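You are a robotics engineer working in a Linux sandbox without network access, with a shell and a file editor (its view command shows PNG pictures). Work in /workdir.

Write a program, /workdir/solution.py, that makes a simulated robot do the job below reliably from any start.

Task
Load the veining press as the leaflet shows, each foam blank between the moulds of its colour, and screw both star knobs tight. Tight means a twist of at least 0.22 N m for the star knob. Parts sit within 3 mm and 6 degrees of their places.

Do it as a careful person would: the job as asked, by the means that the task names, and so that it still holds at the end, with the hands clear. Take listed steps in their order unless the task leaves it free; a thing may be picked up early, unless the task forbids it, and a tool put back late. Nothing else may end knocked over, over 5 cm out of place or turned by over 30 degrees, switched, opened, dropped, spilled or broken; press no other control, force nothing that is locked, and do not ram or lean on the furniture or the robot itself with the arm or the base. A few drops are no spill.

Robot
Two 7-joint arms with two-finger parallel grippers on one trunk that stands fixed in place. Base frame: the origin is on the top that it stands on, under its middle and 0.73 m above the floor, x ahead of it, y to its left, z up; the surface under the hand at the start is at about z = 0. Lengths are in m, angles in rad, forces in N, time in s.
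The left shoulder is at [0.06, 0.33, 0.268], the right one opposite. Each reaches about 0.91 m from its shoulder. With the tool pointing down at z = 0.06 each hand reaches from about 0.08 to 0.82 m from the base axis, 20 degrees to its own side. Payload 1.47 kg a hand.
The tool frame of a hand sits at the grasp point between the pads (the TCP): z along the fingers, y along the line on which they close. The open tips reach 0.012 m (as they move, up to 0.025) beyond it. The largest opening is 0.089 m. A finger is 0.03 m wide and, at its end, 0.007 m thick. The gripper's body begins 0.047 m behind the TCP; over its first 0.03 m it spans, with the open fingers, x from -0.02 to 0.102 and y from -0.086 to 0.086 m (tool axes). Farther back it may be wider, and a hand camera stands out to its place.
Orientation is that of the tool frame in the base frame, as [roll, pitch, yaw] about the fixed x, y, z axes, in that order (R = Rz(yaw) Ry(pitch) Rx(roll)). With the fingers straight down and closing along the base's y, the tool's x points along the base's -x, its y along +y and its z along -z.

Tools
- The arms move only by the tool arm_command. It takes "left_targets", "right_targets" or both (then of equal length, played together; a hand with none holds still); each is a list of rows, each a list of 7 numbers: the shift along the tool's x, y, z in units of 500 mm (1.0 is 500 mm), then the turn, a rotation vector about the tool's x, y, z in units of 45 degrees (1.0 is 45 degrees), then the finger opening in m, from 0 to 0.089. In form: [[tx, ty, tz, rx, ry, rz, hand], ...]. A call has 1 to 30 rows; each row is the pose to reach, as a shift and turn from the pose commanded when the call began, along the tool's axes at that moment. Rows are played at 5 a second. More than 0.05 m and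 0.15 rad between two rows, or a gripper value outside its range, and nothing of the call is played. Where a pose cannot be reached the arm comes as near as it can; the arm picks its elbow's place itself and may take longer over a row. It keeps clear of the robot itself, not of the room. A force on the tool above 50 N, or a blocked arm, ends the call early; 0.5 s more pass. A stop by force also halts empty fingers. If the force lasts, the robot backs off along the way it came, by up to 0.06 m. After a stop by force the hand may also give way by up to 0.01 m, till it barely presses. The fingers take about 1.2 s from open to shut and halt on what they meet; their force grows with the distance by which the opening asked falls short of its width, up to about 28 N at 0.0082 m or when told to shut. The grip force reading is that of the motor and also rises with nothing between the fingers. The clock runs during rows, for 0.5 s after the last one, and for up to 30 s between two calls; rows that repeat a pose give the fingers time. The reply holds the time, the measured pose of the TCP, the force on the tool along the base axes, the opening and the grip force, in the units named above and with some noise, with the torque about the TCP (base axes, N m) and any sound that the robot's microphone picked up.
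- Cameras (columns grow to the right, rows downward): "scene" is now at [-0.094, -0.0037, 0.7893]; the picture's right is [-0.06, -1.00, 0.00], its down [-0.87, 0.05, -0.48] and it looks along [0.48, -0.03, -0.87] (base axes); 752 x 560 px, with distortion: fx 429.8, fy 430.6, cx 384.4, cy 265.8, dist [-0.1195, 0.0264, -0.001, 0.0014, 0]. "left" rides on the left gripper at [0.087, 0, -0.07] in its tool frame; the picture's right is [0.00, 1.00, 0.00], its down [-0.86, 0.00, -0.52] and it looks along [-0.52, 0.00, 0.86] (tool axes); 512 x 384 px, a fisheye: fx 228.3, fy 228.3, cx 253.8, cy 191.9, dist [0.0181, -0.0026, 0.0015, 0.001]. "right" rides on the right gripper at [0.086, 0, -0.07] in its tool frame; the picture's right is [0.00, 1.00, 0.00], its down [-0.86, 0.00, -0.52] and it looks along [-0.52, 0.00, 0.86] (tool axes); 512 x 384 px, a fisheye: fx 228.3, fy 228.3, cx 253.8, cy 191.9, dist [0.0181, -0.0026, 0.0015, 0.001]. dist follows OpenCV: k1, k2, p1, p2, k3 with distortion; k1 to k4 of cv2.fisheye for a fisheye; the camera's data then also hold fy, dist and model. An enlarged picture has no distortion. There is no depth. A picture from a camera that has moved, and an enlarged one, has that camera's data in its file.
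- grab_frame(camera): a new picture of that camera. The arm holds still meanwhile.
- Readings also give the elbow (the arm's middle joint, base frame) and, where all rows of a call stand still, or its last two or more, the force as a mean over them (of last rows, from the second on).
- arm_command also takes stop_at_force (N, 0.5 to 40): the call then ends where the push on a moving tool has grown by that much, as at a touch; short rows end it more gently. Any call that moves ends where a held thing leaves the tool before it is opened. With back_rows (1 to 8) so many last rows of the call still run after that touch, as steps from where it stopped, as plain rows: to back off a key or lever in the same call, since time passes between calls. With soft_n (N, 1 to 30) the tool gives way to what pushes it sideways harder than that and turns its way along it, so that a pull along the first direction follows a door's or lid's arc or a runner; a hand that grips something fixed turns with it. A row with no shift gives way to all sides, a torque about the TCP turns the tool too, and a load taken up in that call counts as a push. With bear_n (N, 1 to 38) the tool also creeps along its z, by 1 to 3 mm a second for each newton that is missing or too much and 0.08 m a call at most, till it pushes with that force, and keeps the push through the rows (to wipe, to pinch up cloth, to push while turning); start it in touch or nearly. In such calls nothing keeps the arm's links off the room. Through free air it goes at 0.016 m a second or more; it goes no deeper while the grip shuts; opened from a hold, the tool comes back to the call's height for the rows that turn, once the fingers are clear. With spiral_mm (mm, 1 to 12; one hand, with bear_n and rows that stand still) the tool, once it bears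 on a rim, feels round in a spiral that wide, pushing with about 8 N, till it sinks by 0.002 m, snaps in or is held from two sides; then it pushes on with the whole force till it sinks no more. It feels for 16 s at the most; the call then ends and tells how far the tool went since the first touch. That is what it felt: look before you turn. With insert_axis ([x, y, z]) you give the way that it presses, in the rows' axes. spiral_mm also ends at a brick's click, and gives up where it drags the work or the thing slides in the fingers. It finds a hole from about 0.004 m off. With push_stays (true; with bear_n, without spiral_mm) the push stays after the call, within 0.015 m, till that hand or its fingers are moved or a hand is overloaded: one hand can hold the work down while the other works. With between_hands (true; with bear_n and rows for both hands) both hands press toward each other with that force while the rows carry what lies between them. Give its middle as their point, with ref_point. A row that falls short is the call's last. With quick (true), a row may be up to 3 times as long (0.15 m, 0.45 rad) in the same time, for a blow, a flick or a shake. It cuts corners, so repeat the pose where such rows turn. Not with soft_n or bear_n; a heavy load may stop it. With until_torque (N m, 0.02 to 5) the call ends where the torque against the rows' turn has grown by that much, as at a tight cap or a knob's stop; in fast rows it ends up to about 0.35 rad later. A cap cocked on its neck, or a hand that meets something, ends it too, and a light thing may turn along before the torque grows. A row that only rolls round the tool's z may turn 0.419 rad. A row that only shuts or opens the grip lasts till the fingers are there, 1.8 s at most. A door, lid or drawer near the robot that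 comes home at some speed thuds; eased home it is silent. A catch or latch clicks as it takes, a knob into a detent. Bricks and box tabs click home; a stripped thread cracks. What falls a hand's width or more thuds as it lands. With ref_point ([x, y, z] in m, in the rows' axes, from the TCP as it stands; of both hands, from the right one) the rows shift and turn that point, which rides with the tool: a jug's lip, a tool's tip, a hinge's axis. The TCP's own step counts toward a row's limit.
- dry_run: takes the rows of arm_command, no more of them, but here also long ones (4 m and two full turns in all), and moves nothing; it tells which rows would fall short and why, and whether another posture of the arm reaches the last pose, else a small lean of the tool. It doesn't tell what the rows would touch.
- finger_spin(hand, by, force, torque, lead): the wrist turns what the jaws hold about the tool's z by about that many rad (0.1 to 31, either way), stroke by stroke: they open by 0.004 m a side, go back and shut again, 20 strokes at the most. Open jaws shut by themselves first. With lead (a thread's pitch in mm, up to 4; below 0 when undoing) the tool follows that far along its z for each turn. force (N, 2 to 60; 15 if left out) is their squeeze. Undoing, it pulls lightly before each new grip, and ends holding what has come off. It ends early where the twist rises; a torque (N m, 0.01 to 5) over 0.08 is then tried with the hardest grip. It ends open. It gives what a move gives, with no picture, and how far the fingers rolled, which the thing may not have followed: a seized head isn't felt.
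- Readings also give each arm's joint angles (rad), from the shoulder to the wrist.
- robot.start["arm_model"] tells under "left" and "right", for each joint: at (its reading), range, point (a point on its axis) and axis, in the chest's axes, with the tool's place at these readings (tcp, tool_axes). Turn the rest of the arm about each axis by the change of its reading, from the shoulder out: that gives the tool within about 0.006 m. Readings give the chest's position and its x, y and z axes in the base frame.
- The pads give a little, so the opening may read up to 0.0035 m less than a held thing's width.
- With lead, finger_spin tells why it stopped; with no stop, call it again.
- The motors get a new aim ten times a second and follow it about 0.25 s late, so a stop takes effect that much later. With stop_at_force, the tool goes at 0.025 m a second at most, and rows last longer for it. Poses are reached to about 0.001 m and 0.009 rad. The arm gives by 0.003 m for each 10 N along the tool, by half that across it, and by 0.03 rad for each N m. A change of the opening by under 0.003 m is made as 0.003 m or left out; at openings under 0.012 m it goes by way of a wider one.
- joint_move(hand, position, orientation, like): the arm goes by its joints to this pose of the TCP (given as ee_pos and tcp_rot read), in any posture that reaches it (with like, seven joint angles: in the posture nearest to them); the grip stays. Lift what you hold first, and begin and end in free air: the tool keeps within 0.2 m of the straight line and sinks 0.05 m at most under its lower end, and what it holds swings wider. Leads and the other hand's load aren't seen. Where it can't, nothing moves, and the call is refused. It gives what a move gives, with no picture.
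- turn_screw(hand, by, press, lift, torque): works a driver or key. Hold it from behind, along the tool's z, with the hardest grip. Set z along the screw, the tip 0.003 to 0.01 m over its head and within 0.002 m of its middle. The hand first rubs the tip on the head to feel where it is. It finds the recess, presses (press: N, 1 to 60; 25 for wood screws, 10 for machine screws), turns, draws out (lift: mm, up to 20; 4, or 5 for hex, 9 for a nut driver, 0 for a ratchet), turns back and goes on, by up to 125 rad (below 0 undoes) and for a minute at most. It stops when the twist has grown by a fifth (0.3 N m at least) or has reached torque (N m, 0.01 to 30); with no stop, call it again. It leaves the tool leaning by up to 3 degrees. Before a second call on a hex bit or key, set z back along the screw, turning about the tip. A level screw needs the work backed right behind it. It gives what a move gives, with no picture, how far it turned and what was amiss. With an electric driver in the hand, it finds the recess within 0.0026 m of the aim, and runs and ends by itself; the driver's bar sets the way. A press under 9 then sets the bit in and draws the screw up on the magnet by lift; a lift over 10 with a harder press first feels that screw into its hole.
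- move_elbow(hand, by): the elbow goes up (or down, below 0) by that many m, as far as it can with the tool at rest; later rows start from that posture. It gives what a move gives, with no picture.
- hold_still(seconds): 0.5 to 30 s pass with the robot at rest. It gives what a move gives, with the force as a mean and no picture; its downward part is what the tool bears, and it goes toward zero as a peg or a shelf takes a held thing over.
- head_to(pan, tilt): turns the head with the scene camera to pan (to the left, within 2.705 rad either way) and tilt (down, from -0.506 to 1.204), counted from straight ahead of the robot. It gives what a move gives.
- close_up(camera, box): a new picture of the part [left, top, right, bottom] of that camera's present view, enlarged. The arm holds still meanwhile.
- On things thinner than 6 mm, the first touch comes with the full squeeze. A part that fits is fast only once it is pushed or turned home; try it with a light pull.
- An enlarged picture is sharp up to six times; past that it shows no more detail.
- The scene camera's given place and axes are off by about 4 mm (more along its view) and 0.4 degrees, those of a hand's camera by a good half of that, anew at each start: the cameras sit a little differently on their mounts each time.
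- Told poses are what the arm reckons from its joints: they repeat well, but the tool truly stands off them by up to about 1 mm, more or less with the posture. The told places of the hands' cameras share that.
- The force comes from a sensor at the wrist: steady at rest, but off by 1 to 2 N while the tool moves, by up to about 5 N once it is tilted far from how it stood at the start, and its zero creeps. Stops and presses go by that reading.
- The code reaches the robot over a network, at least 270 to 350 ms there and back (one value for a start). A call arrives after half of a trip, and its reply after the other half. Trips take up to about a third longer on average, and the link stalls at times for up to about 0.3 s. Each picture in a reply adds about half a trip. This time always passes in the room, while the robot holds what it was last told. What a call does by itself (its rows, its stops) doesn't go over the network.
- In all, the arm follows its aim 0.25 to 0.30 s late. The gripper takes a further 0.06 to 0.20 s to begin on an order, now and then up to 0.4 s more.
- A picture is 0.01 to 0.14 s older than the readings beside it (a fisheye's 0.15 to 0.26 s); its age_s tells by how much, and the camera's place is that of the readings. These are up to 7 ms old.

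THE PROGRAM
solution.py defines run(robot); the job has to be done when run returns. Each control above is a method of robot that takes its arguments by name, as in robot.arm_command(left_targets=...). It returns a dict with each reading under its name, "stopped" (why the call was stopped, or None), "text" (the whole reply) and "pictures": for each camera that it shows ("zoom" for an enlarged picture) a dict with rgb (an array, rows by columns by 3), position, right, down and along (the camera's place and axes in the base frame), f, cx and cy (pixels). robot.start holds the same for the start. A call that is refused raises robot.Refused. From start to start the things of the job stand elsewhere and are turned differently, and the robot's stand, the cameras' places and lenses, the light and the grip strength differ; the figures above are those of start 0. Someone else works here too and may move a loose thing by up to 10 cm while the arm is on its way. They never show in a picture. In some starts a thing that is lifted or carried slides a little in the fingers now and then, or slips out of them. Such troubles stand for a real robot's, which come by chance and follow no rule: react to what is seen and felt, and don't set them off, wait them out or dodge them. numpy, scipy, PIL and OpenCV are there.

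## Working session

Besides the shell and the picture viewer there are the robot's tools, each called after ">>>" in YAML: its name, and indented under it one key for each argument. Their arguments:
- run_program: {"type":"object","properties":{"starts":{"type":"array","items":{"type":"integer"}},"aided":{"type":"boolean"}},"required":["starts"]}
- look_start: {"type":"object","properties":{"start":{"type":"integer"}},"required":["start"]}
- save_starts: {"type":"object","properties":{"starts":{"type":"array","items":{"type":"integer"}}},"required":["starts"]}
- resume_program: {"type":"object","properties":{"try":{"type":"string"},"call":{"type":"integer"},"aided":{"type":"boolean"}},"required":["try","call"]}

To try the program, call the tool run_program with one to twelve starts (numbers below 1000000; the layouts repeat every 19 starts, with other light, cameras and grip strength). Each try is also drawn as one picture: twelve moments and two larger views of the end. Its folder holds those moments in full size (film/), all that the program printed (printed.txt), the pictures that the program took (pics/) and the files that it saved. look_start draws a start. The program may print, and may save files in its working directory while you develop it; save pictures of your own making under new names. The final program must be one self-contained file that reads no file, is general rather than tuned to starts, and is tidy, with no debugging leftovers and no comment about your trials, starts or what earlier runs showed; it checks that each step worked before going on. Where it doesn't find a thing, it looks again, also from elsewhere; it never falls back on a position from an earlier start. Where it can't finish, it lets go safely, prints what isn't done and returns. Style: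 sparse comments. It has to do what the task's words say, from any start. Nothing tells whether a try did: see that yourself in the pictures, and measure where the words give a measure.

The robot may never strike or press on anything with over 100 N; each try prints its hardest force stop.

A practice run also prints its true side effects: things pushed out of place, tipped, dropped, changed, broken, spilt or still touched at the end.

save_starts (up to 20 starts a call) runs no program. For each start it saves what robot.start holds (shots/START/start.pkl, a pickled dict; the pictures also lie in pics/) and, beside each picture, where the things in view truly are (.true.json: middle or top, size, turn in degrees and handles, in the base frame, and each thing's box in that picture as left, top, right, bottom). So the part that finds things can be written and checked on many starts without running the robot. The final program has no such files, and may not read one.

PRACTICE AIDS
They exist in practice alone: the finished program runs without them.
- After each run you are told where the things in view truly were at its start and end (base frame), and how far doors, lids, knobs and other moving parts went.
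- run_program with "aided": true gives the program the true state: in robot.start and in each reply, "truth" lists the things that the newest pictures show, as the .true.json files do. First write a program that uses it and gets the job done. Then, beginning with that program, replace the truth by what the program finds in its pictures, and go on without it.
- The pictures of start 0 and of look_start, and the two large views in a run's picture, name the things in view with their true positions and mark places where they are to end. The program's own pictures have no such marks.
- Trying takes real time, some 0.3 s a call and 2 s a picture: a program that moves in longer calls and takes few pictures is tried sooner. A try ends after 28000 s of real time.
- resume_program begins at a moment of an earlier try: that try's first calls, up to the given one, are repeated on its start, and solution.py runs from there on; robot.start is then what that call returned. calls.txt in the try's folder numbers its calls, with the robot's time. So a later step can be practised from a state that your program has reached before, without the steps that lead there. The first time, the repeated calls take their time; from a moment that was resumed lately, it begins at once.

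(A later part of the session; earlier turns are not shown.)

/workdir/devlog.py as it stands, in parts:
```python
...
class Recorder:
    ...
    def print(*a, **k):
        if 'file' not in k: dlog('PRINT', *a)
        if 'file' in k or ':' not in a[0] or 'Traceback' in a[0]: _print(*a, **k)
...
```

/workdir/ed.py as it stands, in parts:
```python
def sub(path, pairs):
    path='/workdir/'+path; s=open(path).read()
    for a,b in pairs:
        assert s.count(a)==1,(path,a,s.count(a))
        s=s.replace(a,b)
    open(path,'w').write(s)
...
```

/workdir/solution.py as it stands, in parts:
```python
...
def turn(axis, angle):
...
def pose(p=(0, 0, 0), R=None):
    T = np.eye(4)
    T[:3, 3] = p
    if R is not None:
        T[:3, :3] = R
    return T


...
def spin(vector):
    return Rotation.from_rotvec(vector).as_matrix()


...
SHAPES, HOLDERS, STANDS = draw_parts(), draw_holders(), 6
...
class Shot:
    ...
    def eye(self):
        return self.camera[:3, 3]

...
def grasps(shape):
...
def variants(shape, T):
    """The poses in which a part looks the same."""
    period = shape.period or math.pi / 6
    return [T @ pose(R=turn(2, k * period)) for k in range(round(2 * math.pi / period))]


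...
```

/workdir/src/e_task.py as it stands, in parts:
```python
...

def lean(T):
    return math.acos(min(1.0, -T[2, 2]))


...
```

>>> run_program:
  starts: [124,125,126,127,128,129,130,131,132,133,134,135]

```text
start 124: the program ran to its end; ended at 1031 s after 535 calls; force stops 0; side effects: none; picture: runs/047_start124/film.png
truly, at the start (base frame, m): lower leaf mould middle [0.289, 0.455, 0.015], turned -90.0 degrees; leaf blank middle [0.289, 0.29, 0.017], turned -90.0 degrees; upper leaf mould middle [0.289, 0.37, 0.016], turned -90.0 degrees; stop sleeve middle [0.217, 0.17, 0.022], turned 55.0 degrees; thick washer middle [0.289, -0.155, 0.017], turned -90.0 degrees; lower petal mould middle [0.394, 0.472, 0.015], turned -134.0 degrees; petal blank middle [0.389, 0.29, 0.017], turned -90.0 degrees; upper petal mould middle [0.389, 0.37, 0.016], turned -90.0 degrees; stop sleeve middle [0.517, -0.173, 0.022], turned -6.0 degrees; thick washer middle [0.389, -0.155, 0.017], turned -90.0 degrees; press bar middle [0.436, 0.015, 0.018], turned 95.0 degrees; star knob middle [0.289, -0.24, 0.016], turned -90.0 degrees; star knob middle [0.389, -0.24, 0.016], turned -90.0 degrees; press leaflet middle [0.653, 0.105, 0.133], turned -90.0 degrees; press project board middle [0.374, 0.1, 0.009], turned -90.0 degrees; press base middle [0.334, 0.1, 0.046], turned -90.0 degrees
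truly, at the end (base frame, m): lower leaf mould middle [0.336, 0.138, 0.027], turned -90.0 degrees; leaf blank middle [0.335, 0.138, 0.03], turned -90.0 degrees; upper leaf mould middle [0.336, 0.138, 0.04], turned -90.0 degrees; stop sleeve middle [0.335, 0.195, 0.034], turned -136.0 degrees; thick washer middle [0.336, 0.196, 0.065], turned -14.0 degrees; lower petal mould middle [0.335, 0.064, 0.027], turned -90.0 degrees; petal blank middle [0.337, 0.065, 0.03], turned -90.0 degrees; upper petal mould middle [0.336, 0.065, 0.04], turned -90.0 degrees; stop sleeve middle [0.334, 0.006, 0.034], turned -114.0 degrees; thick washer middle [0.334, 0.006, 0.065], turned -98.0 degrees; press bar middle [0.334, 0.101, 0.056], turned 90.0 degrees; star knob middle [0.334, 0.006, 0.077], turned -167.0 degrees; star knob middle [0.335, 0.196, 0.077], turned 63.0 degrees
placing the lower petal mould: the lower petal mould slipped out
placing the upper leaf mould: the upper leaf mould slipped out
placing the sleeve: the sleeve slipped out
placing the sleeve: the sleeve slipped out
placing the washer: the washer slipped out
The press is loaded and both knobs are tight.

start 125: the program ran to its end; ended at 822 s after 410 calls; force stops 0; side effects: none; picture: runs/047_start125/film.png
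truly, at the start (base frame, m): lower leaf mould middle [0.289, 0.355, 0.015], turned -90.0 degrees; leaf blank middle [0.289, 0.19, 0.017], turned -90.0 degrees; upper leaf mould middle [0.289, 0.27, 0.016], turned -90.0 degrees; stop sleeve middle [0.342, -0.33, 0.022], turned 4.0 degrees; thick washer middle [0.289, -0.255, 0.017], turned -90.0 degrees; lower petal mould middle [0.385, 0.345, 0.015], turned 27.0 degrees; petal blank middle [0.389, 0.19, 0.017], turned -90.0 degrees; upper petal mould middle [0.389, 0.27, 0.016], turned -90.0 degrees; stop sleeve middle [0.363, 0.139, 0.022], turned 0.0 degrees; thick washer middle [0.389, -0.255, 0.017], turned -90.0 degrees; press bar middle [0.452, -0.094, 0.021], turned 82.0 degrees; star knob middle [0.288, -0.329, 0.016], turned -27.0 degrees; star knob middle [0.389, -0.34, 0.016], turned -90.0 degrees; press base middle [0.334, 0.0, 0.046], turned -90.0 degrees; press project board middle [0.374, 0.0, 0.009], turned -90.0 degrees; press leaflet middle [0.642, -0.001, 0.133], turned -90.0 degrees
truly, at the end (base frame, m): lower leaf mould middle [0.335, 0.036, 0.027], turned -90.0 degrees; leaf blank middle [0.335, 0.037, 0.03], turned -91.0 degrees; upper leaf mould middle [0.336, 0.037, 0.04], turned -90.0 degrees; stop sleeve middle [0.336, 0.095, 0.034], turned 114.0 degrees; thick washer middle [0.335, -0.095, 0.065], turned 97.0 degrees; lower petal mould middle [0.335, -0.037, 0.027], turned -90.0 degrees; petal blank middle [0.335, -0.038, 0.03], turned -90.0 degrees; upper petal mould middle [0.335, -0.037, 0.04], turned -90.0 degrees; stop sleeve middle [0.334, -0.095, 0.034], turned -24.0 degrees; thick washer middle [0.335, 0.095, 0.065], turned 160.0 degrees; press bar middle [0.335, 0.0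, 0.056], turned -91.0 degrees; star knob middle [0.334, -0.096, 0.077], turned 3.0 degrees; star knob middle [0.335, 0.094, 0.077], turned 3.0 degrees
The press is loaded and both knobs are tight.

start 126: the program ran to its end; ended at 682 s after 359 calls; force stops 0; side effects: none; picture: runs/047_start126/film.png
truly, at the start (base frame, m): lower leaf mould middle [0.225, 0.407, 0.015], turned 110.0 degrees; leaf blank middle [0.239, 0.24, 0.017], turned -90.0 degrees; upper leaf mould middle [0.239, 0.32, 0.016], turned -90.0 degrees; stop sleeve middle [0.236, -0.367, 0.016], turned -73.0 degrees; thick washer middle [0.239, -0.205, 0.017], turned -90.0 degrees; lower petal mould middle [0.339, 0.405, 0.015], turned -90.0 degrees; petal blank middle [0.339, 0.24, 0.017], turned -90.0 degrees; upper petal mould middle [0.339, 0.32, 0.016], turned -90.0 degrees; stop sleeve middle [0.189, -0.193, 0.022], turned 98.0 degrees; thick washer middle [0.339, -0.205, 0.017], turned -90.0 degrees; press bar middle [0.426, 0.366, 0.012], turned -92.0 degrees; star knob middle [0.224, -0.295, 0.016], turned 154.0 degrees; star knob middle [0.348, -0.278, 0.016], turned -139.0 degrees; press base middle [0.284, 0.05, 0.046], turned -90.0 degrees; press project board middle [0.324, 0.05, 0.009], turned -90.0 degrees; press leaflet middle [0.589, 0.05, 0.133], turned -90.0 degrees
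truly, at the end (base frame, m): lower leaf mould middle [0.283, 0.087, 0.027], turned -90.0 degrees; leaf blank middle [0.283, 0.087, 0.03], turned -90.0 degrees; upper leaf mould middle [0.284, 0.087, 0.04], turned -90.0 degrees; stop sleeve middle [0.284, -0.045, 0.034], turned 45.0 degrees; thick washer middle [0.285, -0.045, 0.065], turned 169.0 degrees; lower petal mould middle [0.284, 0.014, 0.027], turned -90.0 degrees; petal blank middle [0.285, 0.015, 0.03], turned -90.0 degrees; upper petal mould middle [0.285, 0.013, 0.04], turned -90.0 degrees; stop sleeve middle [0.284, 0.146, 0.034], turned 158.0 degrees; thick washer middle [0.284, 0.146, 0.065], turned 110.0 degrees; press bar middle [0.283, 0.05, 0.056], turned -90.0 degrees; star knob middle [0.224, -0.295, 0.016], turned 154.0 degrees; star knob middle [0.284, 0.145, 0.085], turned 150.0 degrees
placing the bar: the bar does not show in the fingers
placing the knob: math domain error
placing the knob: math domain error
placing the knob: math domain error
placing the knob: math domain error
placing the knob: math domain error
placing the knob: math domain error
placing the knob: math domain error
placing the knob: math domain error
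placing the knob: math domain error
placing the knob: math domain error
placing the knob: math domain error
placing the knob: math domain error
placing the knob: math domain error
placing the knob: math domain error
placing the knob: math domain error
placing the knob: math domain error
placing the knob: math domain error
placing the knob: math domain error
Gave up placing the knob
Not done: placing the knob, tightening a knob, tightening a knob

start 127: the program ran to its end; ended at 887 s after 446 calls; force stops 0; side effects: none; picture: runs/047_start127/film.png
truly, at the start (base frame, m): lower leaf mould middle [0.289, 0.355, 0.015], turned -90.0 degrees; leaf blank middle [0.289, 0.19, 0.017], turned -90.0 degrees; upper leaf mould middle [0.289, 0.27, 0.016], turned -90.0 degrees; stop sleeve middle [0.249, 0.097, 0.022], turned 157.0 degrees; thick washer middle [0.289, -0.255, 0.017], turned -90.0 degrees; lower petal mould middle [0.392, 0.347, 0.015], turned -146.0 degrees; petal blank middle [0.389, 0.19, 0.017], turned -90.0 degrees; upper petal mould middle [0.389, 0.27, 0.016], turned -90.0 degrees; stop sleeve middle [0.405, -0.092, 0.022], turned -153.0 degrees; thick washer middle [0.389, -0.255, 0.017], turned -90.0 degrees; press bar middle [0.479, 0.0, 0.022], turned -90.0 degrees; star knob middle [0.277, -0.349, 0.016], turned -126.0 degrees; star knob middle [0.389, -0.34, 0.016], turned -90.0 degrees; press project board middle [0.374, 0.0, 0.009], turned -90.0 degrees; press base middle [0.334, 0.0, 0.046], turned -90.0 degrees; press leaflet middle [0.653, -0.013, 0.133], turned -90.0 degrees
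truly, at the end (base frame, m): lower leaf mould middle [0.334, 0.037, 0.027], turned -90.0 degrees; leaf blank middle [0.334, 0.037, 0.03], turned -91.0 degrees; upper leaf mould middle [0.335, 0.038, 0.04], turned -90.0 degrees; stop sleeve middle [0.334, 0.094, 0.034], turned 67.0 degrees; thick washer middle [0.334, -0.095, 0.065], turned 171.0 degrees; lower petal mould middle [0.334, -0.037, 0.027], turned -90.0 degrees; petal blank middle [0.335, -0.037, 0.03], turned -89.0 degrees; upper petal mould middle [0.334, -0.036, 0.041], turned -90.0 degrees; stop sleeve middle [0.334, -0.095, 0.034], turned -157.0 degrees; thick washer middle [0.335, 0.094, 0.065], turned 82.0 degrees; press bar middle [0.335, 0.0, 0.056], turned 90.0 degrees; star knob middle [0.334, -0.095, 0.077], turned 129.0 degrees; star knob middle [0.334, 0.095, 0.077], turned -117.0 degrees
placing the upper leaf mould: the upper leaf mould slipped out
placing the knob: the fingers missed the knob
placing the knob: the knob is not where it was
The press is loaded and both knobs are tight.

start 128: the program ran to its end; ended at 953 s after 466 calls; force stops 0; side effects: none; picture: runs/047_start128/film.png
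truly, at the start (base frame, m): lower leaf mould middle [0.289, 0.405, 0.015], turned -90.0 degrees; leaf blank middle [0.289, 0.24, 0.017], turned -90.0 degrees; upper leaf mould middle [0.289, 0.32, 0.016], turned -90.0 degrees; stop sleeve middle [0.362, -0.161, 0.022], turned 145.0 degrees; thick washer middle [0.289, -0.205, 0.017], turned -90.0 degrees; lower petal mould middle [0.389, 0.405, 0.015], turned -90.0 degrees; petal blank middle [0.389, 0.24, 0.017], turned -90.0 degrees; upper petal mould middle [0.389, 0.32, 0.016], turned -90.0 degrees; stop sleeve middle [0.509, -0.207, 0.022], turned -109.0 degrees; thick washer middle [0.389, -0.205, 0.017], turned -90.0 degrees; press bar middle [0.448, 0.039, 0.021], turned 85.0 degrees; star knob middle [0.289, -0.29, 0.016], turned -90.0 degrees; star knob middle [0.389, -0.29, 0.016], turned -90.0 degrees; press leaflet middle [0.646, 0.033, 0.133], turned -89.0 degrees; press project board middle [0.374, 0.05, 0.009], turned -90.0 degrees; press base middle [0.334, 0.05, 0.046], turned -90.0 degrees
truly, at the end (base frame, m): lower leaf mould middle [0.336, 0.087, 0.027], turned -91.0 degrees; leaf blank middle [0.335, 0.088, 0.03], turned -91.0 degrees; upper leaf mould middle [0.335, 0.088, 0.04], turned -91.0 degrees; stop sleeve middle [0.337, 0.144, 0.034], turned -159.0 degrees; thick washer middle [0.334, -0.045, 0.065], turned -158.0 degrees; lower petal mould middle [0.336, 0.013, 0.027], turned -90.0 degrees; petal blank middle [0.335, 0.013, 0.03], turned -90.0 degrees; upper petal mould middle [0.336, 0.013, 0.04], turned -91.0 degrees; stop sleeve middle [0.335, -0.045, 0.034], turned -99.0 degrees; thick washer middle [0.336, 0.145, 0.065], turned -79.0 degrees; press bar middle [0.335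, 0.05, 0.056], turned 90.0 degrees; star knob middle [0.335, -0.045, 0.077], turned -115.0 degrees; star knob middle [0.336, 0.145, 0.077], turned 178.0 degrees
placing the sleeve: the fingers missed the sleeve
placing the sleeve: the sleeve is not where it was
placing the bar: the bar does not show in the fingers
The press is loaded and both knobs are tight.

start 129: the program ran to its end; ended at 1234 s after 585 calls; force stops 0; side effects: none; picture: runs/047_start129/film.png
truly, at the start (base frame, m): lower leaf mould middle [0.289, 0.405, 0.015], turned -90.0 degrees; leaf blank middle [0.289, 0.24, 0.017], turned -90.0 degrees; upper leaf mould middle [0.289, 0.32, 0.016], turned -90.0 degrees; stop sleeve middle [0.196, -0.232, 0.008], turned -89.0 degrees; thick washer middle [0.289, -0.205, 0.017], turned -90.0 degrees; lower petal mould middle [0.375, 0.406, 0.015], turned -172.0 degrees; petal blank middle [0.389, 0.24, 0.017], turned -90.0 degrees; upper petal mould middle [0.389, 0.32, 0.016], turned -90.0 degrees; stop sleeve middle [0.236, -0.132, 0.022], turned -137.0 degrees; thick washer middle [0.389, -0.205, 0.017], turned -90.0 degrees; press bar middle [0.486, -0.061, 0.02], turned 86.0 degrees; star knob middle [0.3, -0.265, 0.016], turned -112.0 degrees; star knob middle [0.39, -0.281, 0.016], turned -130.0 degrees; press base middle [0.334, 0.05, 0.046], turned -90.0 degrees; press project board middle [0.374, 0.05, 0.009], turned -90.0 degrees; press leaflet middle [0.647, 0.014, 0.133], turned -89.0 degrees
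truly, at the end (base frame, m): lower leaf mould middle [0.335, 0.085, 0.027], turned -90.0 degrees; leaf blank middle [0.335, 0.086, 0.03], turned -90.0 degrees; upper leaf mould middle [0.335, 0.086, 0.04], turned -90.0 degrees; stop sleeve middle [0.335, -0.047, 0.034], turned 135.0 degrees; thick washer middle [0.334, -0.047, 0.065], turned -65.0 degrees; lower petal mould middle [0.336, 0.011, 0.027], turned -90.0 degrees; petal blank middle [0.336, 0.012, 0.03], turned -91.0 degrees; upper petal mould middle [0.336, 0.012, 0.04], turned -90.0 degrees; stop sleeve middle [0.335, 0.143, 0.034], turned -22.0 degrees; thick washer middle [0.336, 0.143, 0.065], turned -130.0 degrees; press bar middle [0.334, 0.048, 0.056], turned -90.0 degrees; star knob middle [0.335, -0.047, 0.077], turned -115.0 degrees; star knob middle [0.335, 0.143, 0.077], turned 180.0 degrees
placing the sleeve: the sleeve does not sit right
placing the sleeve: the sleeve is not where it was
placing the sleeve: the sleeve does not sit right
placing the sleeve: the sleeve is not where it was
placing the sleeve: the sleeve does not sit right
placing the sleeve: the sleeve is not where it was
The press is loaded and both knobs are tight.

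start 130: the program ran to its end; ended at 824 s after 419 calls; force stops 0; side effects: none; picture: runs/047_start130/film.png
truly, at the start (base frame, m): lower leaf mould middle [0.289, 0.355, 0.015], turned -90.0 degrees; leaf blank middle [0.289, 0.19, 0.017], turned -90.0 degrees; upper leaf mould middle [0.289, 0.27, 0.016], turned -90.0 degrees; stop sleeve middle [0.426, -0.008, 0.022], turned -17.0 degrees; thick washer middle [0.289, -0.255, 0.017], turned -90.0 degrees; lower petal mould middle [0.389, 0.355, 0.015], turned -90.0 degrees; petal blank middle [0.389, 0.19, 0.017], turned -90.0 degrees; upper petal mould middle [0.413, 0.263, 0.016], turned -50.0 degrees; stop sleeve middle [0.424, -0.206, 0.022], turned 141.0 degrees; thick washer middle [0.389, -0.255, 0.017], turned -90.0 degrees; press bar middle [0.479, 0.0, 0.022], turned -90.0 degrees; star knob middle [0.289, -0.34, 0.016], turned -90.0 degrees; star knob middle [0.389, -0.34, 0.016], turned -90.0 degrees; press leaflet middle [0.639, 0.0, 0.133], turned -90.0 degrees; press project board middle [0.374, 0.0, 0.009], turned -90.0 degrees; press base middle [0.334, 0.0, 0.046], turned -90.0 degrees
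truly, at the end (base frame, m): lower leaf mould middle [0.333, 0.036, 0.027], turned -90.0 degrees; leaf blank middle [0.334, 0.036, 0.03], turned -92.0 degrees; upper leaf mould middle [0.333, 0.036, 0.04], turned -90.0 degrees; stop sleeve middle [0.333, -0.096, 0.034], turned 38.0 degrees; thick washer middle [0.333, -0.096, 0.065], turned -110.0 degrees; lower petal mould middle [0.333, -0.037, 0.027], turned -90.0 degrees; petal blank middle [0.334, -0.036, 0.03], turned -91.0 degrees; upper petal mould middle [0.334, -0.036, 0.04], turned -90.0 degrees; stop sleeve middle [0.333, 0.095, 0.034], turned -143.0 degrees; thick washer middle [0.333, 0.094, 0.065], turned -7.0 degrees; press bar middle [0.332, -0.001, 0.056], turned 90.0 degrees; star knob middle [0.333, -0.096, 0.077], turned -173.0 degrees; star knob middle [0.333, 0.094, 0.077], turned -116.0 degrees
The press is loaded and both knobs are tight.

start 131: the program ran to its end; ended at 891 s after 445 calls; force stops 0; side effects: none; picture: runs/047_start131/film.png
truly, at the start (base frame, m): lower leaf mould middle [0.289, 0.305, 0.015], turned -90.0 degrees; leaf blank middle [0.289, 0.14, 0.017], turned -90.0 degrees; upper leaf mould middle [0.289, 0.22, 0.016], turned -90.0 degrees; stop sleeve middle [0.262, -0.092, 0.022], turned -177.0 degrees; thick washer middle [0.289, -0.305, 0.017], turned -90.0 degrees; lower petal mould middle [0.399, 0.303, 0.015], turned -109.0 degrees; petal blank middle [0.389, 0.14, 0.017], turned -90.0 degrees; upper petal mould middle [0.389, 0.22, 0.016], turned -90.0 degrees; stop sleeve middle [0.469, -0.207, 0.022], turned -32.0 degrees; thick washer middle [0.389, -0.305, 0.017], turned -90.0 degrees; press bar middle [0.479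, -0.05, 0.022], turned -90.0 degrees; star knob middle [0.297, -0.407, 0.016], turned -91.0 degrees; star knob middle [0.389, -0.39, 0.016], turned -90.0 degrees; press base middle [0.334, -0.05, 0.046], turned -90.0 degrees; press project board middle [0.374, -0.05, 0.009], turned -90.0 degrees; press leaflet middle [0.639, -0.05, 0.133], turned -90.0 degrees
truly, at the end (base frame, m): lower leaf mould middle [0.334, -0.013, 0.027], turned -90.0 degrees; leaf blank middle [0.334, -0.014, 0.03], turned -91.0 degrees; upper leaf mould middle [0.334, -0.014, 0.04], turned -90.0 degrees; stop sleeve middle [0.332, -0.145, 0.034], turned -168.0 degrees; thick washer middle [0.332, -0.145, 0.065], turned -142.0 degrees; lower petal mould middle [0.333, -0.087, 0.027], turned -90.0 degrees; petal blank middle [0.334, -0.088, 0.03], turned -90.0 degrees; upper petal mould middle [0.332, -0.088, 0.04], turned -90.0 degrees; stop sleeve middle [0.334, 0.045, 0.034], turned 152.0 degrees; thick washer middle [0.334, 0.046, 0.065], turned -23.0 degrees; press bar middle [0.333, -0.05, 0.056], turned -90.0 degrees; star knob middle [0.333, -0.145, 0.077], turned -178.0 degrees; star knob middle [0.333, 0.045, 0.077], turned 2.0 degrees
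placing the sleeve: the fingers missed the sleeve
placing the sleeve: the sleeve is not where it was
The press is loaded and both knobs are tight.

start 132: the program ran to its end; ended at 979 s after 498 calls; force stops 0; side effects: none; picture: runs/047_start132/film.png
truly, at the start (base frame, m): lower leaf mould middle [0.289, 0.355, 0.015], turned -90.0 degrees; leaf blank middle [0.289, 0.19, 0.017], turned -90.0 degrees; upper leaf mould middle [0.289, 0.27, 0.016], turned -90.0 degrees; stop sleeve middle [0.445, -0.179, 0.022], turned 167.0 degrees; thick washer middle [0.289, -0.255, 0.017], turned -90.0 degrees; lower petal mould middle [0.389, 0.355, 0.015], turned -90.0 degrees; petal blank middle [0.389, 0.19, 0.017], turned -90.0 degrees; upper petal mould middle [0.389, 0.27, 0.016], turned -90.0 degrees; stop sleeve middle [0.491, -0.181, 0.022], turned 55.0 degrees; thick washer middle [0.389, -0.255, 0.017], turned -90.0 degrees; press bar middle [0.463, 0.29, 0.012], turned -92.0 degrees; star knob middle [0.274, -0.33, 0.016], turned -124.0 degrees; star knob middle [0.389, -0.34, 0.016], turned -90.0 degrees; press base middle [0.334, 0.0, 0.046], turned -90.0 degrees; press project board middle [0.374, 0.0, 0.009], turned -90.0 degrees; press leaflet middle [0.644, 0.063, 0.133], turned -89.0 degrees
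truly, at the end (base frame, m): lower leaf mould middle [0.334, 0.035, 0.027], turned -91.0 degrees; leaf blank middle [0.334, 0.035, 0.03], turned -92.0 degrees; upper leaf mould middle [0.334, 0.036, 0.04], turned -91.0 degrees; stop sleeve middle [0.334, 0.094, 0.034], turned 91.0 degrees; thick washer middle [0.333, -0.096, 0.065], turned 171.0 degrees; lower petal mould middle [0.334, -0.037, 0.027], turned -91.0 degrees; petal blank middle [0.334, -0.038, 0.03], turned -91.0 degrees; upper petal mould middle [0.334, -0.037, 0.04], turned -91.0 degrees; stop sleeve middle [0.332, -0.096, 0.034], turned 61.0 degrees; thick washer middle [0.335, 0.094, 0.065], turned 51.0 degrees; press bar middle [0.334, 0.0, 0.056], turned -91.0 degrees; star knob middle [0.333, -0.096, 0.077], turned -121.0 degrees; star knob middle [0.335, 0.094, 0.077], turned 61.0 degrees
placing the leaf blank: the leaf blank slipped out
placing the sleeve: the sleeve does not show in the fingers
placing the bar: the fingers met something over the bar
placing the bar: the bar is not where it was
placing the bar: the bar slipped out
placing the washer: the washer slipped out
The press is loaded and both knobs are tight.

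start 133: the program ran to its end; ended at 859 s after 444 calls; force stops 0; side effects: none; picture: runs/047_start133/film.png
truly, at the start (base frame, m): lower leaf mould middle [0.301, 0.334, 0.015], turned 72.0 degrees; leaf blank middle [0.289, 0.19, 0.017], turned -90.0 degrees; upper leaf mould middle [0.284, 0.252, 0.016], turned -69.0 degrees; stop sleeve middle [0.231, 0.102, 0.022], turned -166.0 degrees; thick washer middle [0.289, -0.255, 0.017], turned -90.0 degrees; lower petal mould middle [0.389, 0.355, 0.015], turned -90.0 degrees; petal blank middle [0.389, 0.19, 0.017], turned -90.0 degrees; upper petal mould middle [0.389, 0.27, 0.016], turned -90.0 degrees; stop sleeve middle [0.196, 0.034, 0.016], turned 8.0 degrees; thick washer middle [0.389, -0.255, 0.017], turned -90.0 degrees; press bar middle [0.482, -0.086, 0.021], turned -91.0 degrees; star knob middle [0.272, -0.322, 0.016], turned 60.0 degrees; star knob middle [0.381, -0.332, 0.016], turned 61.0 degrees; press base middle [0.334, 0.0, 0.046], turned -90.0 degrees; press project board middle [0.374, 0.0, 0.009], turned -90.0 degrees; press leaflet middle [0.644, -0.055, 0.133], turned -90.0 degrees
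truly, at the end (base frame, m): lower leaf mould middle [0.333, 0.036, 0.027], turned -90.0 degrees; leaf blank middle [0.333, 0.037, 0.03], turned -90.0 degrees; upper leaf mould middle [0.333, 0.036, 0.04], turned -90.0 degrees; stop sleeve middle [0.332, -0.095, 0.034], turned 126.0 degrees; thick washer middle [0.331, -0.095, 0.065], turned 129.0 degrees; lower petal mould middle [0.333, -0.038, 0.027], turned -90.0 degrees; petal blank middle [0.334, -0.038, 0.03], turned -90.0 degrees; upper petal mould middle [0.333, -0.037, 0.041], turned -90.0 degrees; stop sleeve middle [0.333, 0.095, 0.034], turned 169.0 degrees; thick washer middle [0.333, 0.095, 0.065], turned -100.0 degrees; press bar middle [0.332, -0.001, 0.056], turned 90.0 degrees; star knob middle [0.332, -0.095, 0.077], turned 7.0 degrees; star knob middle [0.333, 0.095, 0.077], turned 177.0 degrees
placing the upper leaf mould: the fingers missed the upper leaf mould
placing the upper leaf mould: the upper leaf mould is not where it was
The press is loaded and both knobs are tight.

start 134: the program ran to its end; ended at 832 s after 409 calls; force stops 0; side effects: none; picture: runs/047_start134/film.png
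truly, at the start (base frame, m): lower leaf mould middle [0.289, 0.355, 0.015], turned -90.0 degrees; leaf blank middle [0.289, 0.19, 0.017], turned -90.0 degrees; upper leaf mould middle [0.275, 0.281, 0.016], turned -13.0 degrees; stop sleeve middle [0.248, -0.288, 0.022], turned -133.0 degrees; thick washer middle [0.289, -0.255, 0.017], turned -90.0 degrees; lower petal mould middle [0.389, 0.355, 0.015], turned -90.0 degrees; petal blank middle [0.389, 0.19, 0.017], turned -90.0 degrees; upper petal mould middle [0.389, 0.27, 0.016], turned -90.0 degrees; stop sleeve middle [0.472, -0.138, 0.022], turned 176.0 degrees; thick washer middle [0.389, -0.255, 0.017], turned -90.0 degrees; press bar middle [0.479, 0.0, 0.022], turned -90.0 degrees; star knob middle [0.289, -0.34, 0.016], turned -90.0 degrees; star knob middle [0.389, -0.34, 0.016], turned -90.0 degrees; press base middle [0.334, 0.0, 0.046], turned -90.0 degrees; press project board middle [0.374, 0.0, 0.009], turned -90.0 degrees; press leaflet middle [0.639, 0.0, 0.133], turned -90.0 degrees
truly, at the end (base frame, m): lower leaf mould middle [0.334, 0.036, 0.027], turned -90.0 degrees; leaf blank middle [0.334, 0.035, 0.03], turned -89.0 degrees; upper leaf mould middle [0.335, 0.037, 0.04], turned -90.0 degrees; stop sleeve middle [0.334, -0.096, 0.034], turned -155.0 degrees; thick washer middle [0.334, -0.096, 0.065], turned 49.0 degrees; lower petal mould middle [0.334, -0.038, 0.027], turned -90.0 degrees; petal blank middle [0.334, -0.039, 0.03], turned -91.0 degrees; upper petal mould middle [0.334, -0.038, 0.04], turned -90.0 degrees; stop sleeve middle [0.334, 0.094, 0.034], turned -24.0 degrees; thick washer middle [0.333, 0.094, 0.065], turned -176.0 degrees; press bar middle [0.333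, -0.001, 0.056], turned 90.0 degrees; star knob middle [0.334, -0.096, 0.077], turned 174.0 degrees; star knob middle [0.334, 0.094, 0.077], turned 3.0 degrees
The press is loaded and both knobs are tight.

start 135: the program ran to its end; ended at 878 s after 426 calls; force stops 0; side effects: none; picture: runs/047_start135/film.png
truly, at the start (base frame, m): lower leaf mould middle [0.246, 0.319, 0.015], turned -104.0 degrees; leaf blank middle [0.239, 0.14, 0.017], turned -90.0 degrees; upper leaf mould middle [0.239, 0.22, 0.016], turned -90.0 degrees; stop sleeve middle [0.211, -0.467, 0.016], turned 100.0 degrees; thick washer middle [0.239, -0.305, 0.017], turned -90.0 degrees; lower petal mould middle [0.349, 0.314, 0.015], turned -132.0 degrees; petal blank middle [0.339, 0.14, 0.017], turned -90.0 degrees; upper petal mould middle [0.339, 0.22, 0.016], turned -90.0 degrees; stop sleeve middle [0.185, -0.341, 0.022], turned -150.0 degrees; thick washer middle [0.339, -0.305, 0.017], turned -90.0 degrees; press bar middle [0.413, -0.229, 0.017], turned -104.0 degrees; star knob middle [0.239, -0.39, 0.016], turned -90.0 degrees; star knob middle [0.332, -0.397, 0.016], turned 169.0 degrees; press leaflet middle [0.592, -0.089, 0.133], turned -90.0 degrees; press project board middle [0.324, -0.05, 0.009], turned -90.0 degrees; press base middle [0.284, -0.05, 0.046], turned -90.0 degrees
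truly, at the end (base frame, m): lower leaf mould middle [0.283, -0.012, 0.027], turned -90.0 degrees; leaf blank middle [0.283, -0.011, 0.03], turned -90.0 degrees; upper leaf mould middle [0.283, -0.011, 0.04], turned -90.0 degrees; thick washer middle [0.282, -0.145, 0.065], turned -40.0 degrees; lower petal mould middle [0.283, -0.086, 0.027], turned -90.0 degrees; petal blank middle [0.284, -0.086, 0.03], turned -90.0 degrees; upper petal mould middle [0.283, -0.087, 0.04], turned -90.0 degrees; stop sleeve middle [0.283, -0.144, 0.034], turned 155.0 degrees; thick washer middle [0.284, 0.046, 0.065], turned 126.0 degrees; press bar middle [0.283, -0.048, 0.056], turned 90.0 degrees; star knob middle [0.282, -0.144, 0.077], turned 5.0 degrees; star knob middle [0.283, 0.046, 0.077], turned 124.0 degrees
placing the washer: the washer does not sit right
The press is loaded and both knobs are tight.
```

```bash
cd /workdir; grep -n "math.acos\|math.sqrt\|math.asin\|math.log" src/*.py; cat rp.py | head -60; tail -30 runs/047_start126/calls.txt | cut -c1-160
```

```text
src/b_vision.py:173:    return T, math.sqrt(np.prod((hits @ ways + 3) / (ways.sum(0) + 5))), share
src/c_arm.py:34:    return math.sqrt(0.055 ** 2 - (opening / 2 - 0.009) ** 2) - 0.0299
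src/e_task.py:65:    return math.acos(min(1.0, -T[2, 2]))
src/e_task.py:174:            T, least = thing.T @ grasp.T, math.acos(min(1.0, (-ups @ grasp.T[:3, 2]).max()))
"""offline helpers: load a try's record and pictures"""
from tv import *
import pickle,os
def rundir(r): a,b=r.split('_'); return f'/workdir/runs/{a}_start{b}'
def load(r):
    d=rundir(r); start,rec=pickle.load(open(d+'/rec.pkl','rb'))
    zs=sorted(glob.glob(d+'/pics/*_zoom.png'),key=lambda p:int(os.path.basename(p).split('_')[0])); files={}; k=len(zs)-sum(n=='close_up' and isinstance(rep,dict) for n,a,rep in rec)
    for i,(n,a,rep) in enumerate(rec):
        if n=='close_up' and isinstance(rep,dict): files[i+1]=zs[k]; k+=1
    return start,rec,files
class Refused(Exception): pass
class End(BaseException): pass
class Replay:
    Refused=Refused
    def __init__(s,r,upto=10**9):
        s.start,s.rec,s.files=load(r); s.n=0; s.upto=upto
    def __getattr__(s,name):
        def f(**k):
            if s.n>=min(len(s.rec),s.upto): raise End
            n,a,rep=s.rec[s.n]; s.n+=1
            if n!=name: print('DIVERGED at',s.n,n,name); raise End
            if isinstance(rep,str): raise Refused(rep)
            if n=='close_up': rep['pictures']['zoom']['rgb']=cv2.imread(s.files[s.n])[:,:,::-1].copy()
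            return rep
        return f
def pics(r,calls,cols=3,size=420,out='/tmp/o.png'):
    _,_,files=load(r); ims=[]
    for c in calls:
        if c in files:
            im=cv2.imread(files[c]); im=cv2.resize(im,(size,size*im.shape[0]//im.shape[1]),interpolation=cv2.INTER_AREA); im=cv2.copyMakeBorder(im,0,size-im.shape[0],0,0,0)
            cv2.putText(im,str(c),(4,18),0,0.6,(0,255,255),2); ims.append(im)
    tile(ims,cols,out)
def tile(ims,cols=3,out='/tmp/o.png'):
    ims=ims+[np.zeros_like(ims[0])]*(-len(ims)%cols)
    cv2.imwrite(out,np.vstack([np.hstack(ims[i:i+cols]) for i in range(0,len(ims),cols)]))
def state(r,call):
    R=Replay(r); job=Job(R); st=pickle.load(open(rundir(r)+'/states.pkl','rb'))[call]
    for n,a,rep in R.rec[:call]:
        if isinstance(rep,dict): job.rig.state.update(rep)
    src=open('/workdir/devlog.py').read(); ns=dict(globals()); exec(src[src.index('def restore'):src.index('def marked')],ns)
    ns['restore'](job,st); R.n=call
    return job
def at(r,mark,call):
    """job with the state of a mark, its readings brought up to a call, the replay set to go on from there"""
    job=state(r,mark); R=job.rig.robot
    for n,a,rep in R.rec[mark:call]:
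        if isinstance(rep,dict): job.rig.state.update(rep)
    R.n=call
    for a in job.rig.arms.values(): a.aim=a.tool
    return job
class Book:
    """the pictures of a try as Shots, and the poses in its log"""
    def __init__(s,r):
        s.start,s.rec,s.files=load(r); s.states=pickle.load(open(rundir(r)+'/states.pkl','rb')); s.last=s.states[max(s.states)]; s.lines=open(rundir(r)+'/dev.txt').read().splitlines()
    def shot(s,call):
        n,a,rep=s.rec[call-1]; cam=a['camera']; pic={**rep['pictures']['zoom'],'rgb':cv2.imread(s.files[call])[:,:,::-1].copy()}
        if cam=='scene': return Shot(pic,s.last['scene'],s.last['casts'][cam])
        st=next(r for _,_,r in s.rec[call-1::-1] if isinstance(r,dict) and cam+'_ee_pos' in r)
        tool=pose(st[cam+'_ee_pos'],Rotation.from_euler('xyz',st[cam+'_tcp_rot']).as_matrix())
        return Shot(pic,tool@s.last['arms'][cam][0]@inverse(tool),s.last['casts'][cam],[x.at(tool) for x in hand_solids(st[cam+'_gripper_width'])])
330 643.8 s close_up
331 644.4 s close_up
332 645.0 s close_up
333 646.4 s arm_command
334 650.0 s arm_command
335 651.6 s arm_command
336 652.9 s arm_command
337 654.2 s arm_command
338 654.6 s close_up
339 655.1 s close_up
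340 659.5 s joint_move
341 662.5 s joint_move
342 665.0 s joint_move
343 667.4 s arm_command
344 667.8 s close_up
345 668.4 s close_up
346 671.2 s joint_move
347 674.2 s joint_move
348 674.6 s close_up
349 675.2 s close_up
350 675.8 s close_up
351 676.7 s close_up
352 677.3 s close_up
353 677.9 s close_up
354 678.8 s close_up
355 679.4 s close_up
356 680.0 s close_up
357 681.0 s close_up
358 681.6 s close_up
359 682.1 s close_up
```

View /workdir/runs/047_start135/film.png

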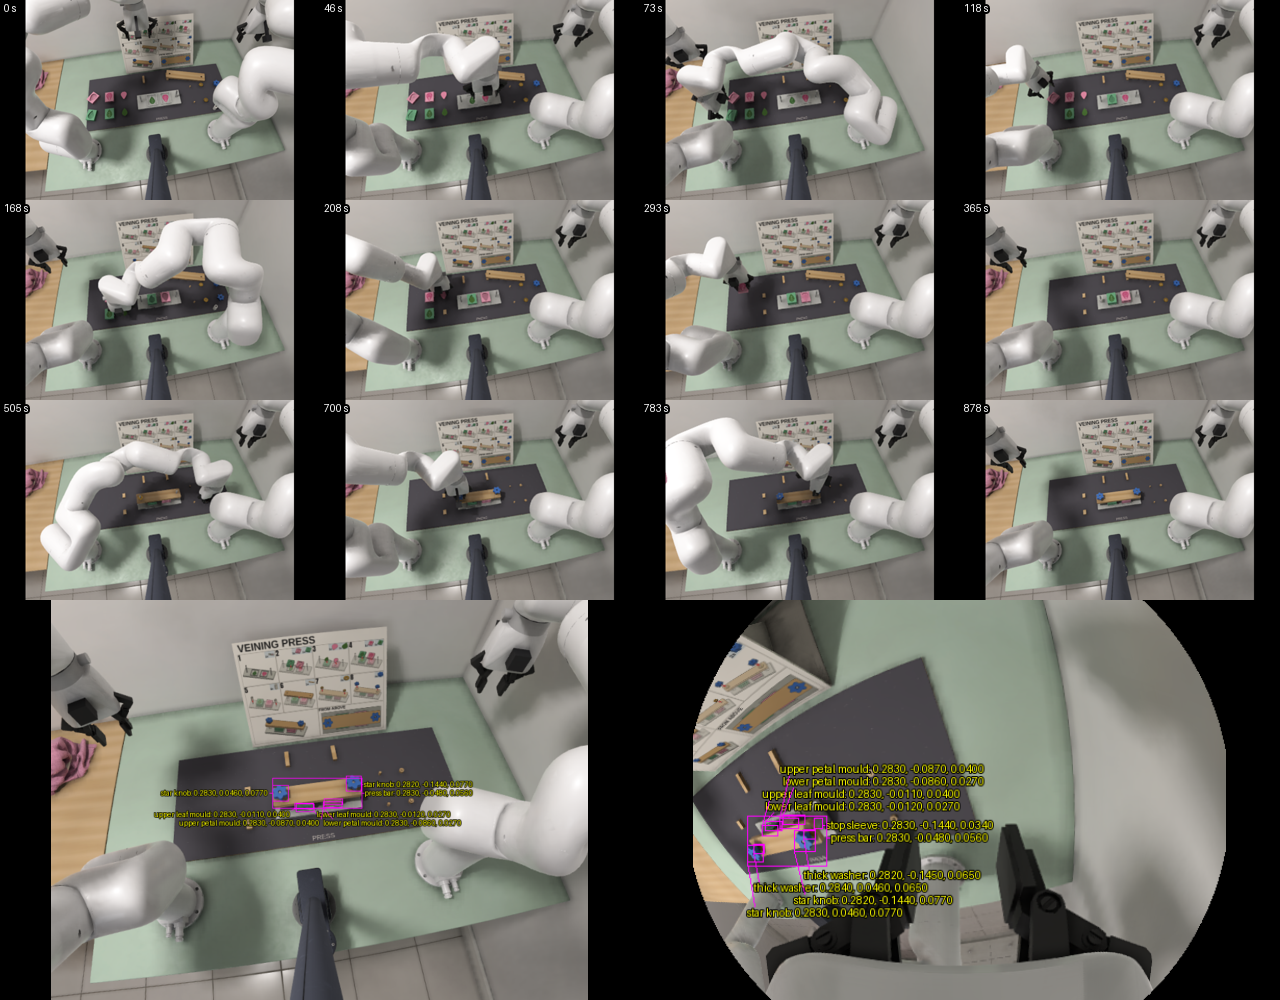

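```bash
cd /workdir && grep -n "arccos\|arcsin\|np.sqrt\|np.log" src/*.py | cut -c1-150; cat > t.py <<'E'
exec(open('/workdir/solution.py').read())
rng=np.random.default_rng(0); bad=[0,0]; n=400
G=grasps(SHAPES['knob'])
for _ in range(n):
    T=np.eye(4)
    for k in range(8): T=T@pose(R=turn(2,rng.normal()))@pose(R=spin((0,0,rng.normal()*.01)))
    ups=np.array([g[2,:3] for g in variants(SHAPES['knob'],T)])
    bad[0]+=any((-ups@g.T[:3,2]).max()<-1 for g in G[::3]); bad[1]+=any(-(T@g.T)[2,2]<-1 for g in G[::3])
print(bad,'of',n)
E
python t.py; ls runs/047_start135/pics | wc -l; grep -c close_up runs/047_start135/calls.txt; grep -n "def level" -A4 src/*.py
```

```text
src/b_vision.py:50:        light = np.log(rgb + 2)
src/c_arm.py:92:        q4 = straight + np.arccos((norm(d) ** 2 - a * a - b * b) / (2 * a * b))
src/c_arm.py:95:        q6 = wrap(-np.arccos(d4[:, 2] / np.hypot(d6[:, 0], d6[:, 2])) - np.arctan2(d6[:, 0], d6[:, 2]))
src/c_arm.py:100:                                  lean * np.arccos(R3[:, 2, 2].clip(-1, 1)),
src/d_rig.py:301:            views.append((arm.tool, trace, trace.uv + trace.normals * gaps[:, None], np.sqrt(trace.weight * strength)))
[31, 31] of 400
290
142
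src/d_rig.py:11:def level(T):
src/d_rig.py-12-    return pose(T[:3, 3], turn(2, yaw_of(T)))
src/d_rig.py-13-
src/d_rig.py-14-
src/d_rig.py-15-def on_board(T):
```

```bash
cd /workdir && python - <<'E'
from ed import *
sub('src/e_task.py', [("""def lean(T):
    return math.acos(min(1.0, -T[2, 2]))
""", """def angle_of(cosine):
    return math.acos(max(-1.0, min(1.0, cosine)))


def lean(T):
    return angle_of(-T[2, 2])
"""), ("math.acos(min(1.0, (-ups @ grasp.T[:3, 2]).max()))", "angle_of((-ups @ grasp.T[:3, 2]).max())")])
E
./build.sh && python lint.py; sed -n 80,110p src/c_arm.py; python - <<'E'
import glob,os,cv2,numpy as np
d='/workdir/runs/047_start135'
calls=[l.split() for l in open(d+'/calls.txt') if 'close_up' in l]
zs=sorted(glob.glob(d+'/pics/*_zoom.png'),key=lambda p:int(os.path.basename(p).split('_')[0]))
zs=zs[len(zs)-len(calls):]
sel=[(c,z) for c,z in zip(calls,zs) if 400<float(c[1])<520]
print(len(sel))
ims=[]
for c,z in sel[:24]:
    im=cv2.resize(cv2.imread(z),(220,220),interpolation=cv2.INTER_AREA); cv2.putText(im,c[0]+' '+c[1],(4,16),0,0.5,(0,255,255),1); ims.append(im)
ims+=[np.zeros_like(ims[0])]*(-len(ims)%6)
cv2.imwrite('/tmp/o.png',np.vstack([np.hstack(ims[i:i+6]) for i in range(0,len(ims),6)]))
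E
```

```text
unused def run
             wrist + 0.04 * R6[..., 1], wrist - 0.04 * R6[..., 1]]
    return tcp, R, np.stack(balls + [tcp + R @ b for b in HAND_BALLS[:, :3]], 1)


def solutions(side, T):
    """The joint angles that reach a tool pose with the wrist bent down, in steps of the last joint."""
    q7 = np.linspace(-2.9, 2.9, 233)
    R6 = T[:3, :3] @ HALF_TURN @ turn(2, -side * q7)
    d = T[:3, 3] - T[:3, 2] * TOOL - R6 @ WRIST - SHOULDER * (1, -side, 1)
    a, b = norm(UPPER_ARM), norm(FOREARM)
    straight = math.atan2(UPPER_ARM[0], UPPER_ARM[2]) - math.atan2(FOREARM[0], FOREARM[2])
    with np.errstate(invalid='ignore'):
        q4 = straight + np.arccos((norm(d) ** 2 - a * a - b * b) / (2 * a * b))
        d4 = turn(1, -q4) @ UPPER_ARM + FOREARM
        d6 = np.einsum('nji,nj->ni', R6, d)
        q6 = wrap(-np.arccos(d4[:, 2] / np.hypot(d6[:, 0], d6[:, 2])) - np.arctan2(d6[:, 0], d6[:, 2]))
    d5 = np.einsum('nij,nj->ni', turn(1, q6), d6)
    q5 = wrap(np.arctan2(0, d4[:, 0]) - np.arctan2(d5[:, 1], d5[:, 0]))
    R3 = R6 @ turn(1, -q6) @ turn(2, -q5) @ turn(1, -q4)
    q = np.concatenate([np.stack([side * np.arctan2(lean * R3[:, 1, 2], lean * R3[:, 0, 2]),
                                  lean * np.arccos(R3[:, 2, 2].clip(-1, 1)),
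                                  side * np.arctan2(lean * R3[:, 2, 1], -lean * R3[:, 2, 0]), q4, side * q5, q6, q7], 1)
                        for lean in (1, -1)])
    upright = abs(q[:, 1]) < 0.03  # there the first and the third joint share one axis
    q[upright, 0], q[upright, 2] = wrap(q[upright, 0] + q[upright, 2]), 0
    return q[(q > JOINT_RANGE[0]).all(1) & (q < JOINT_RANGE[1]).all(1)]


def strain(q):
    """How far postures are from an easy one, with the elbow up and no joint near its end."""
    over = np.maximum(abs(q) - (1.5, 1.0, 0, 2.85, 0, 2.3, 2.2), 0)
19
```

View /tmp/o.png

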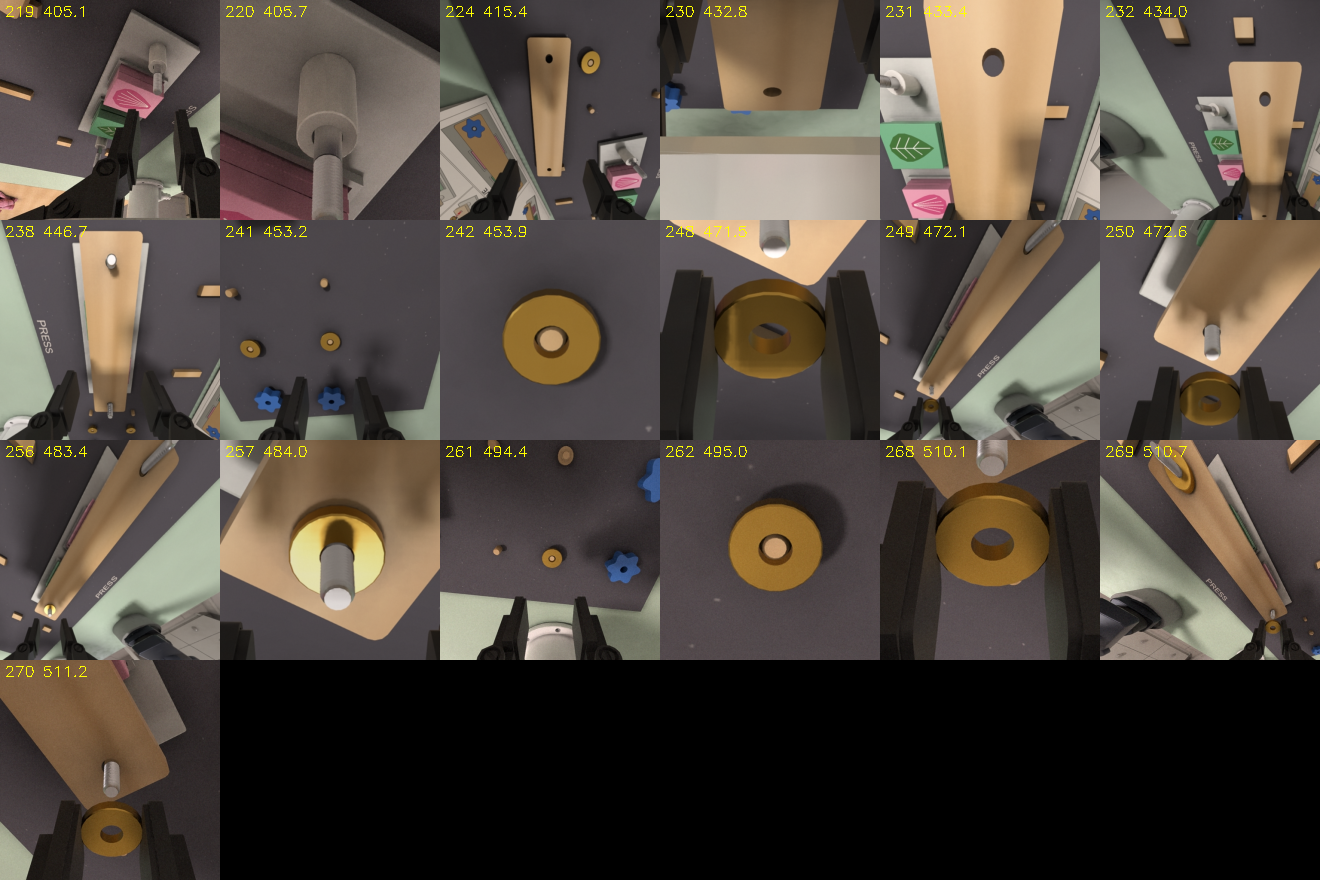

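```bash
cd /workdir && cat > zs.py <<'E'
import glob,os,cv2,sys,numpy as np
a,b=sys.argv[1].split('_'); d=f'/workdir/runs/{a}_start{b}'; t0,t1=float(sys.argv[2]),float(sys.argv[3])
calls=[l.split() for l in open(d+'/calls.txt') if 'close_up' in l]
zs=sorted(glob.glob(d+'/pics/*_zoom.png'),key=lambda p:int(os.path.basename(p).split('_')[0]))
zs=zs[len(zs)-len(calls):]
sel=[(c,z) for c,z in zip(calls,zs) if t0<float(c[1])<t1]
print(len(sel))
S=int(sys.argv[4]) if len(sys.argv)>4 else 190; C=1520//S
ims=[]
for c,z in sel[:C*C]:
    im=cv2.resize(cv2.imread(z),(S,S),interpolation=cv2.INTER_AREA); cv2.putText(im,c[0]+' '+c[1],(4,16),0,0.5,(0,255,255),1); ims.append(im)
ims+=[np.zeros_like(ims[0])]*(-len(ims)%C)
cv2.imwrite('/tmp/o.png',np.vstack([np.hstack(ims[i:i+C]) for i in range(0,len(ims),C)]))
E
python zs.py 047_129 330 640
```

```text
63
```

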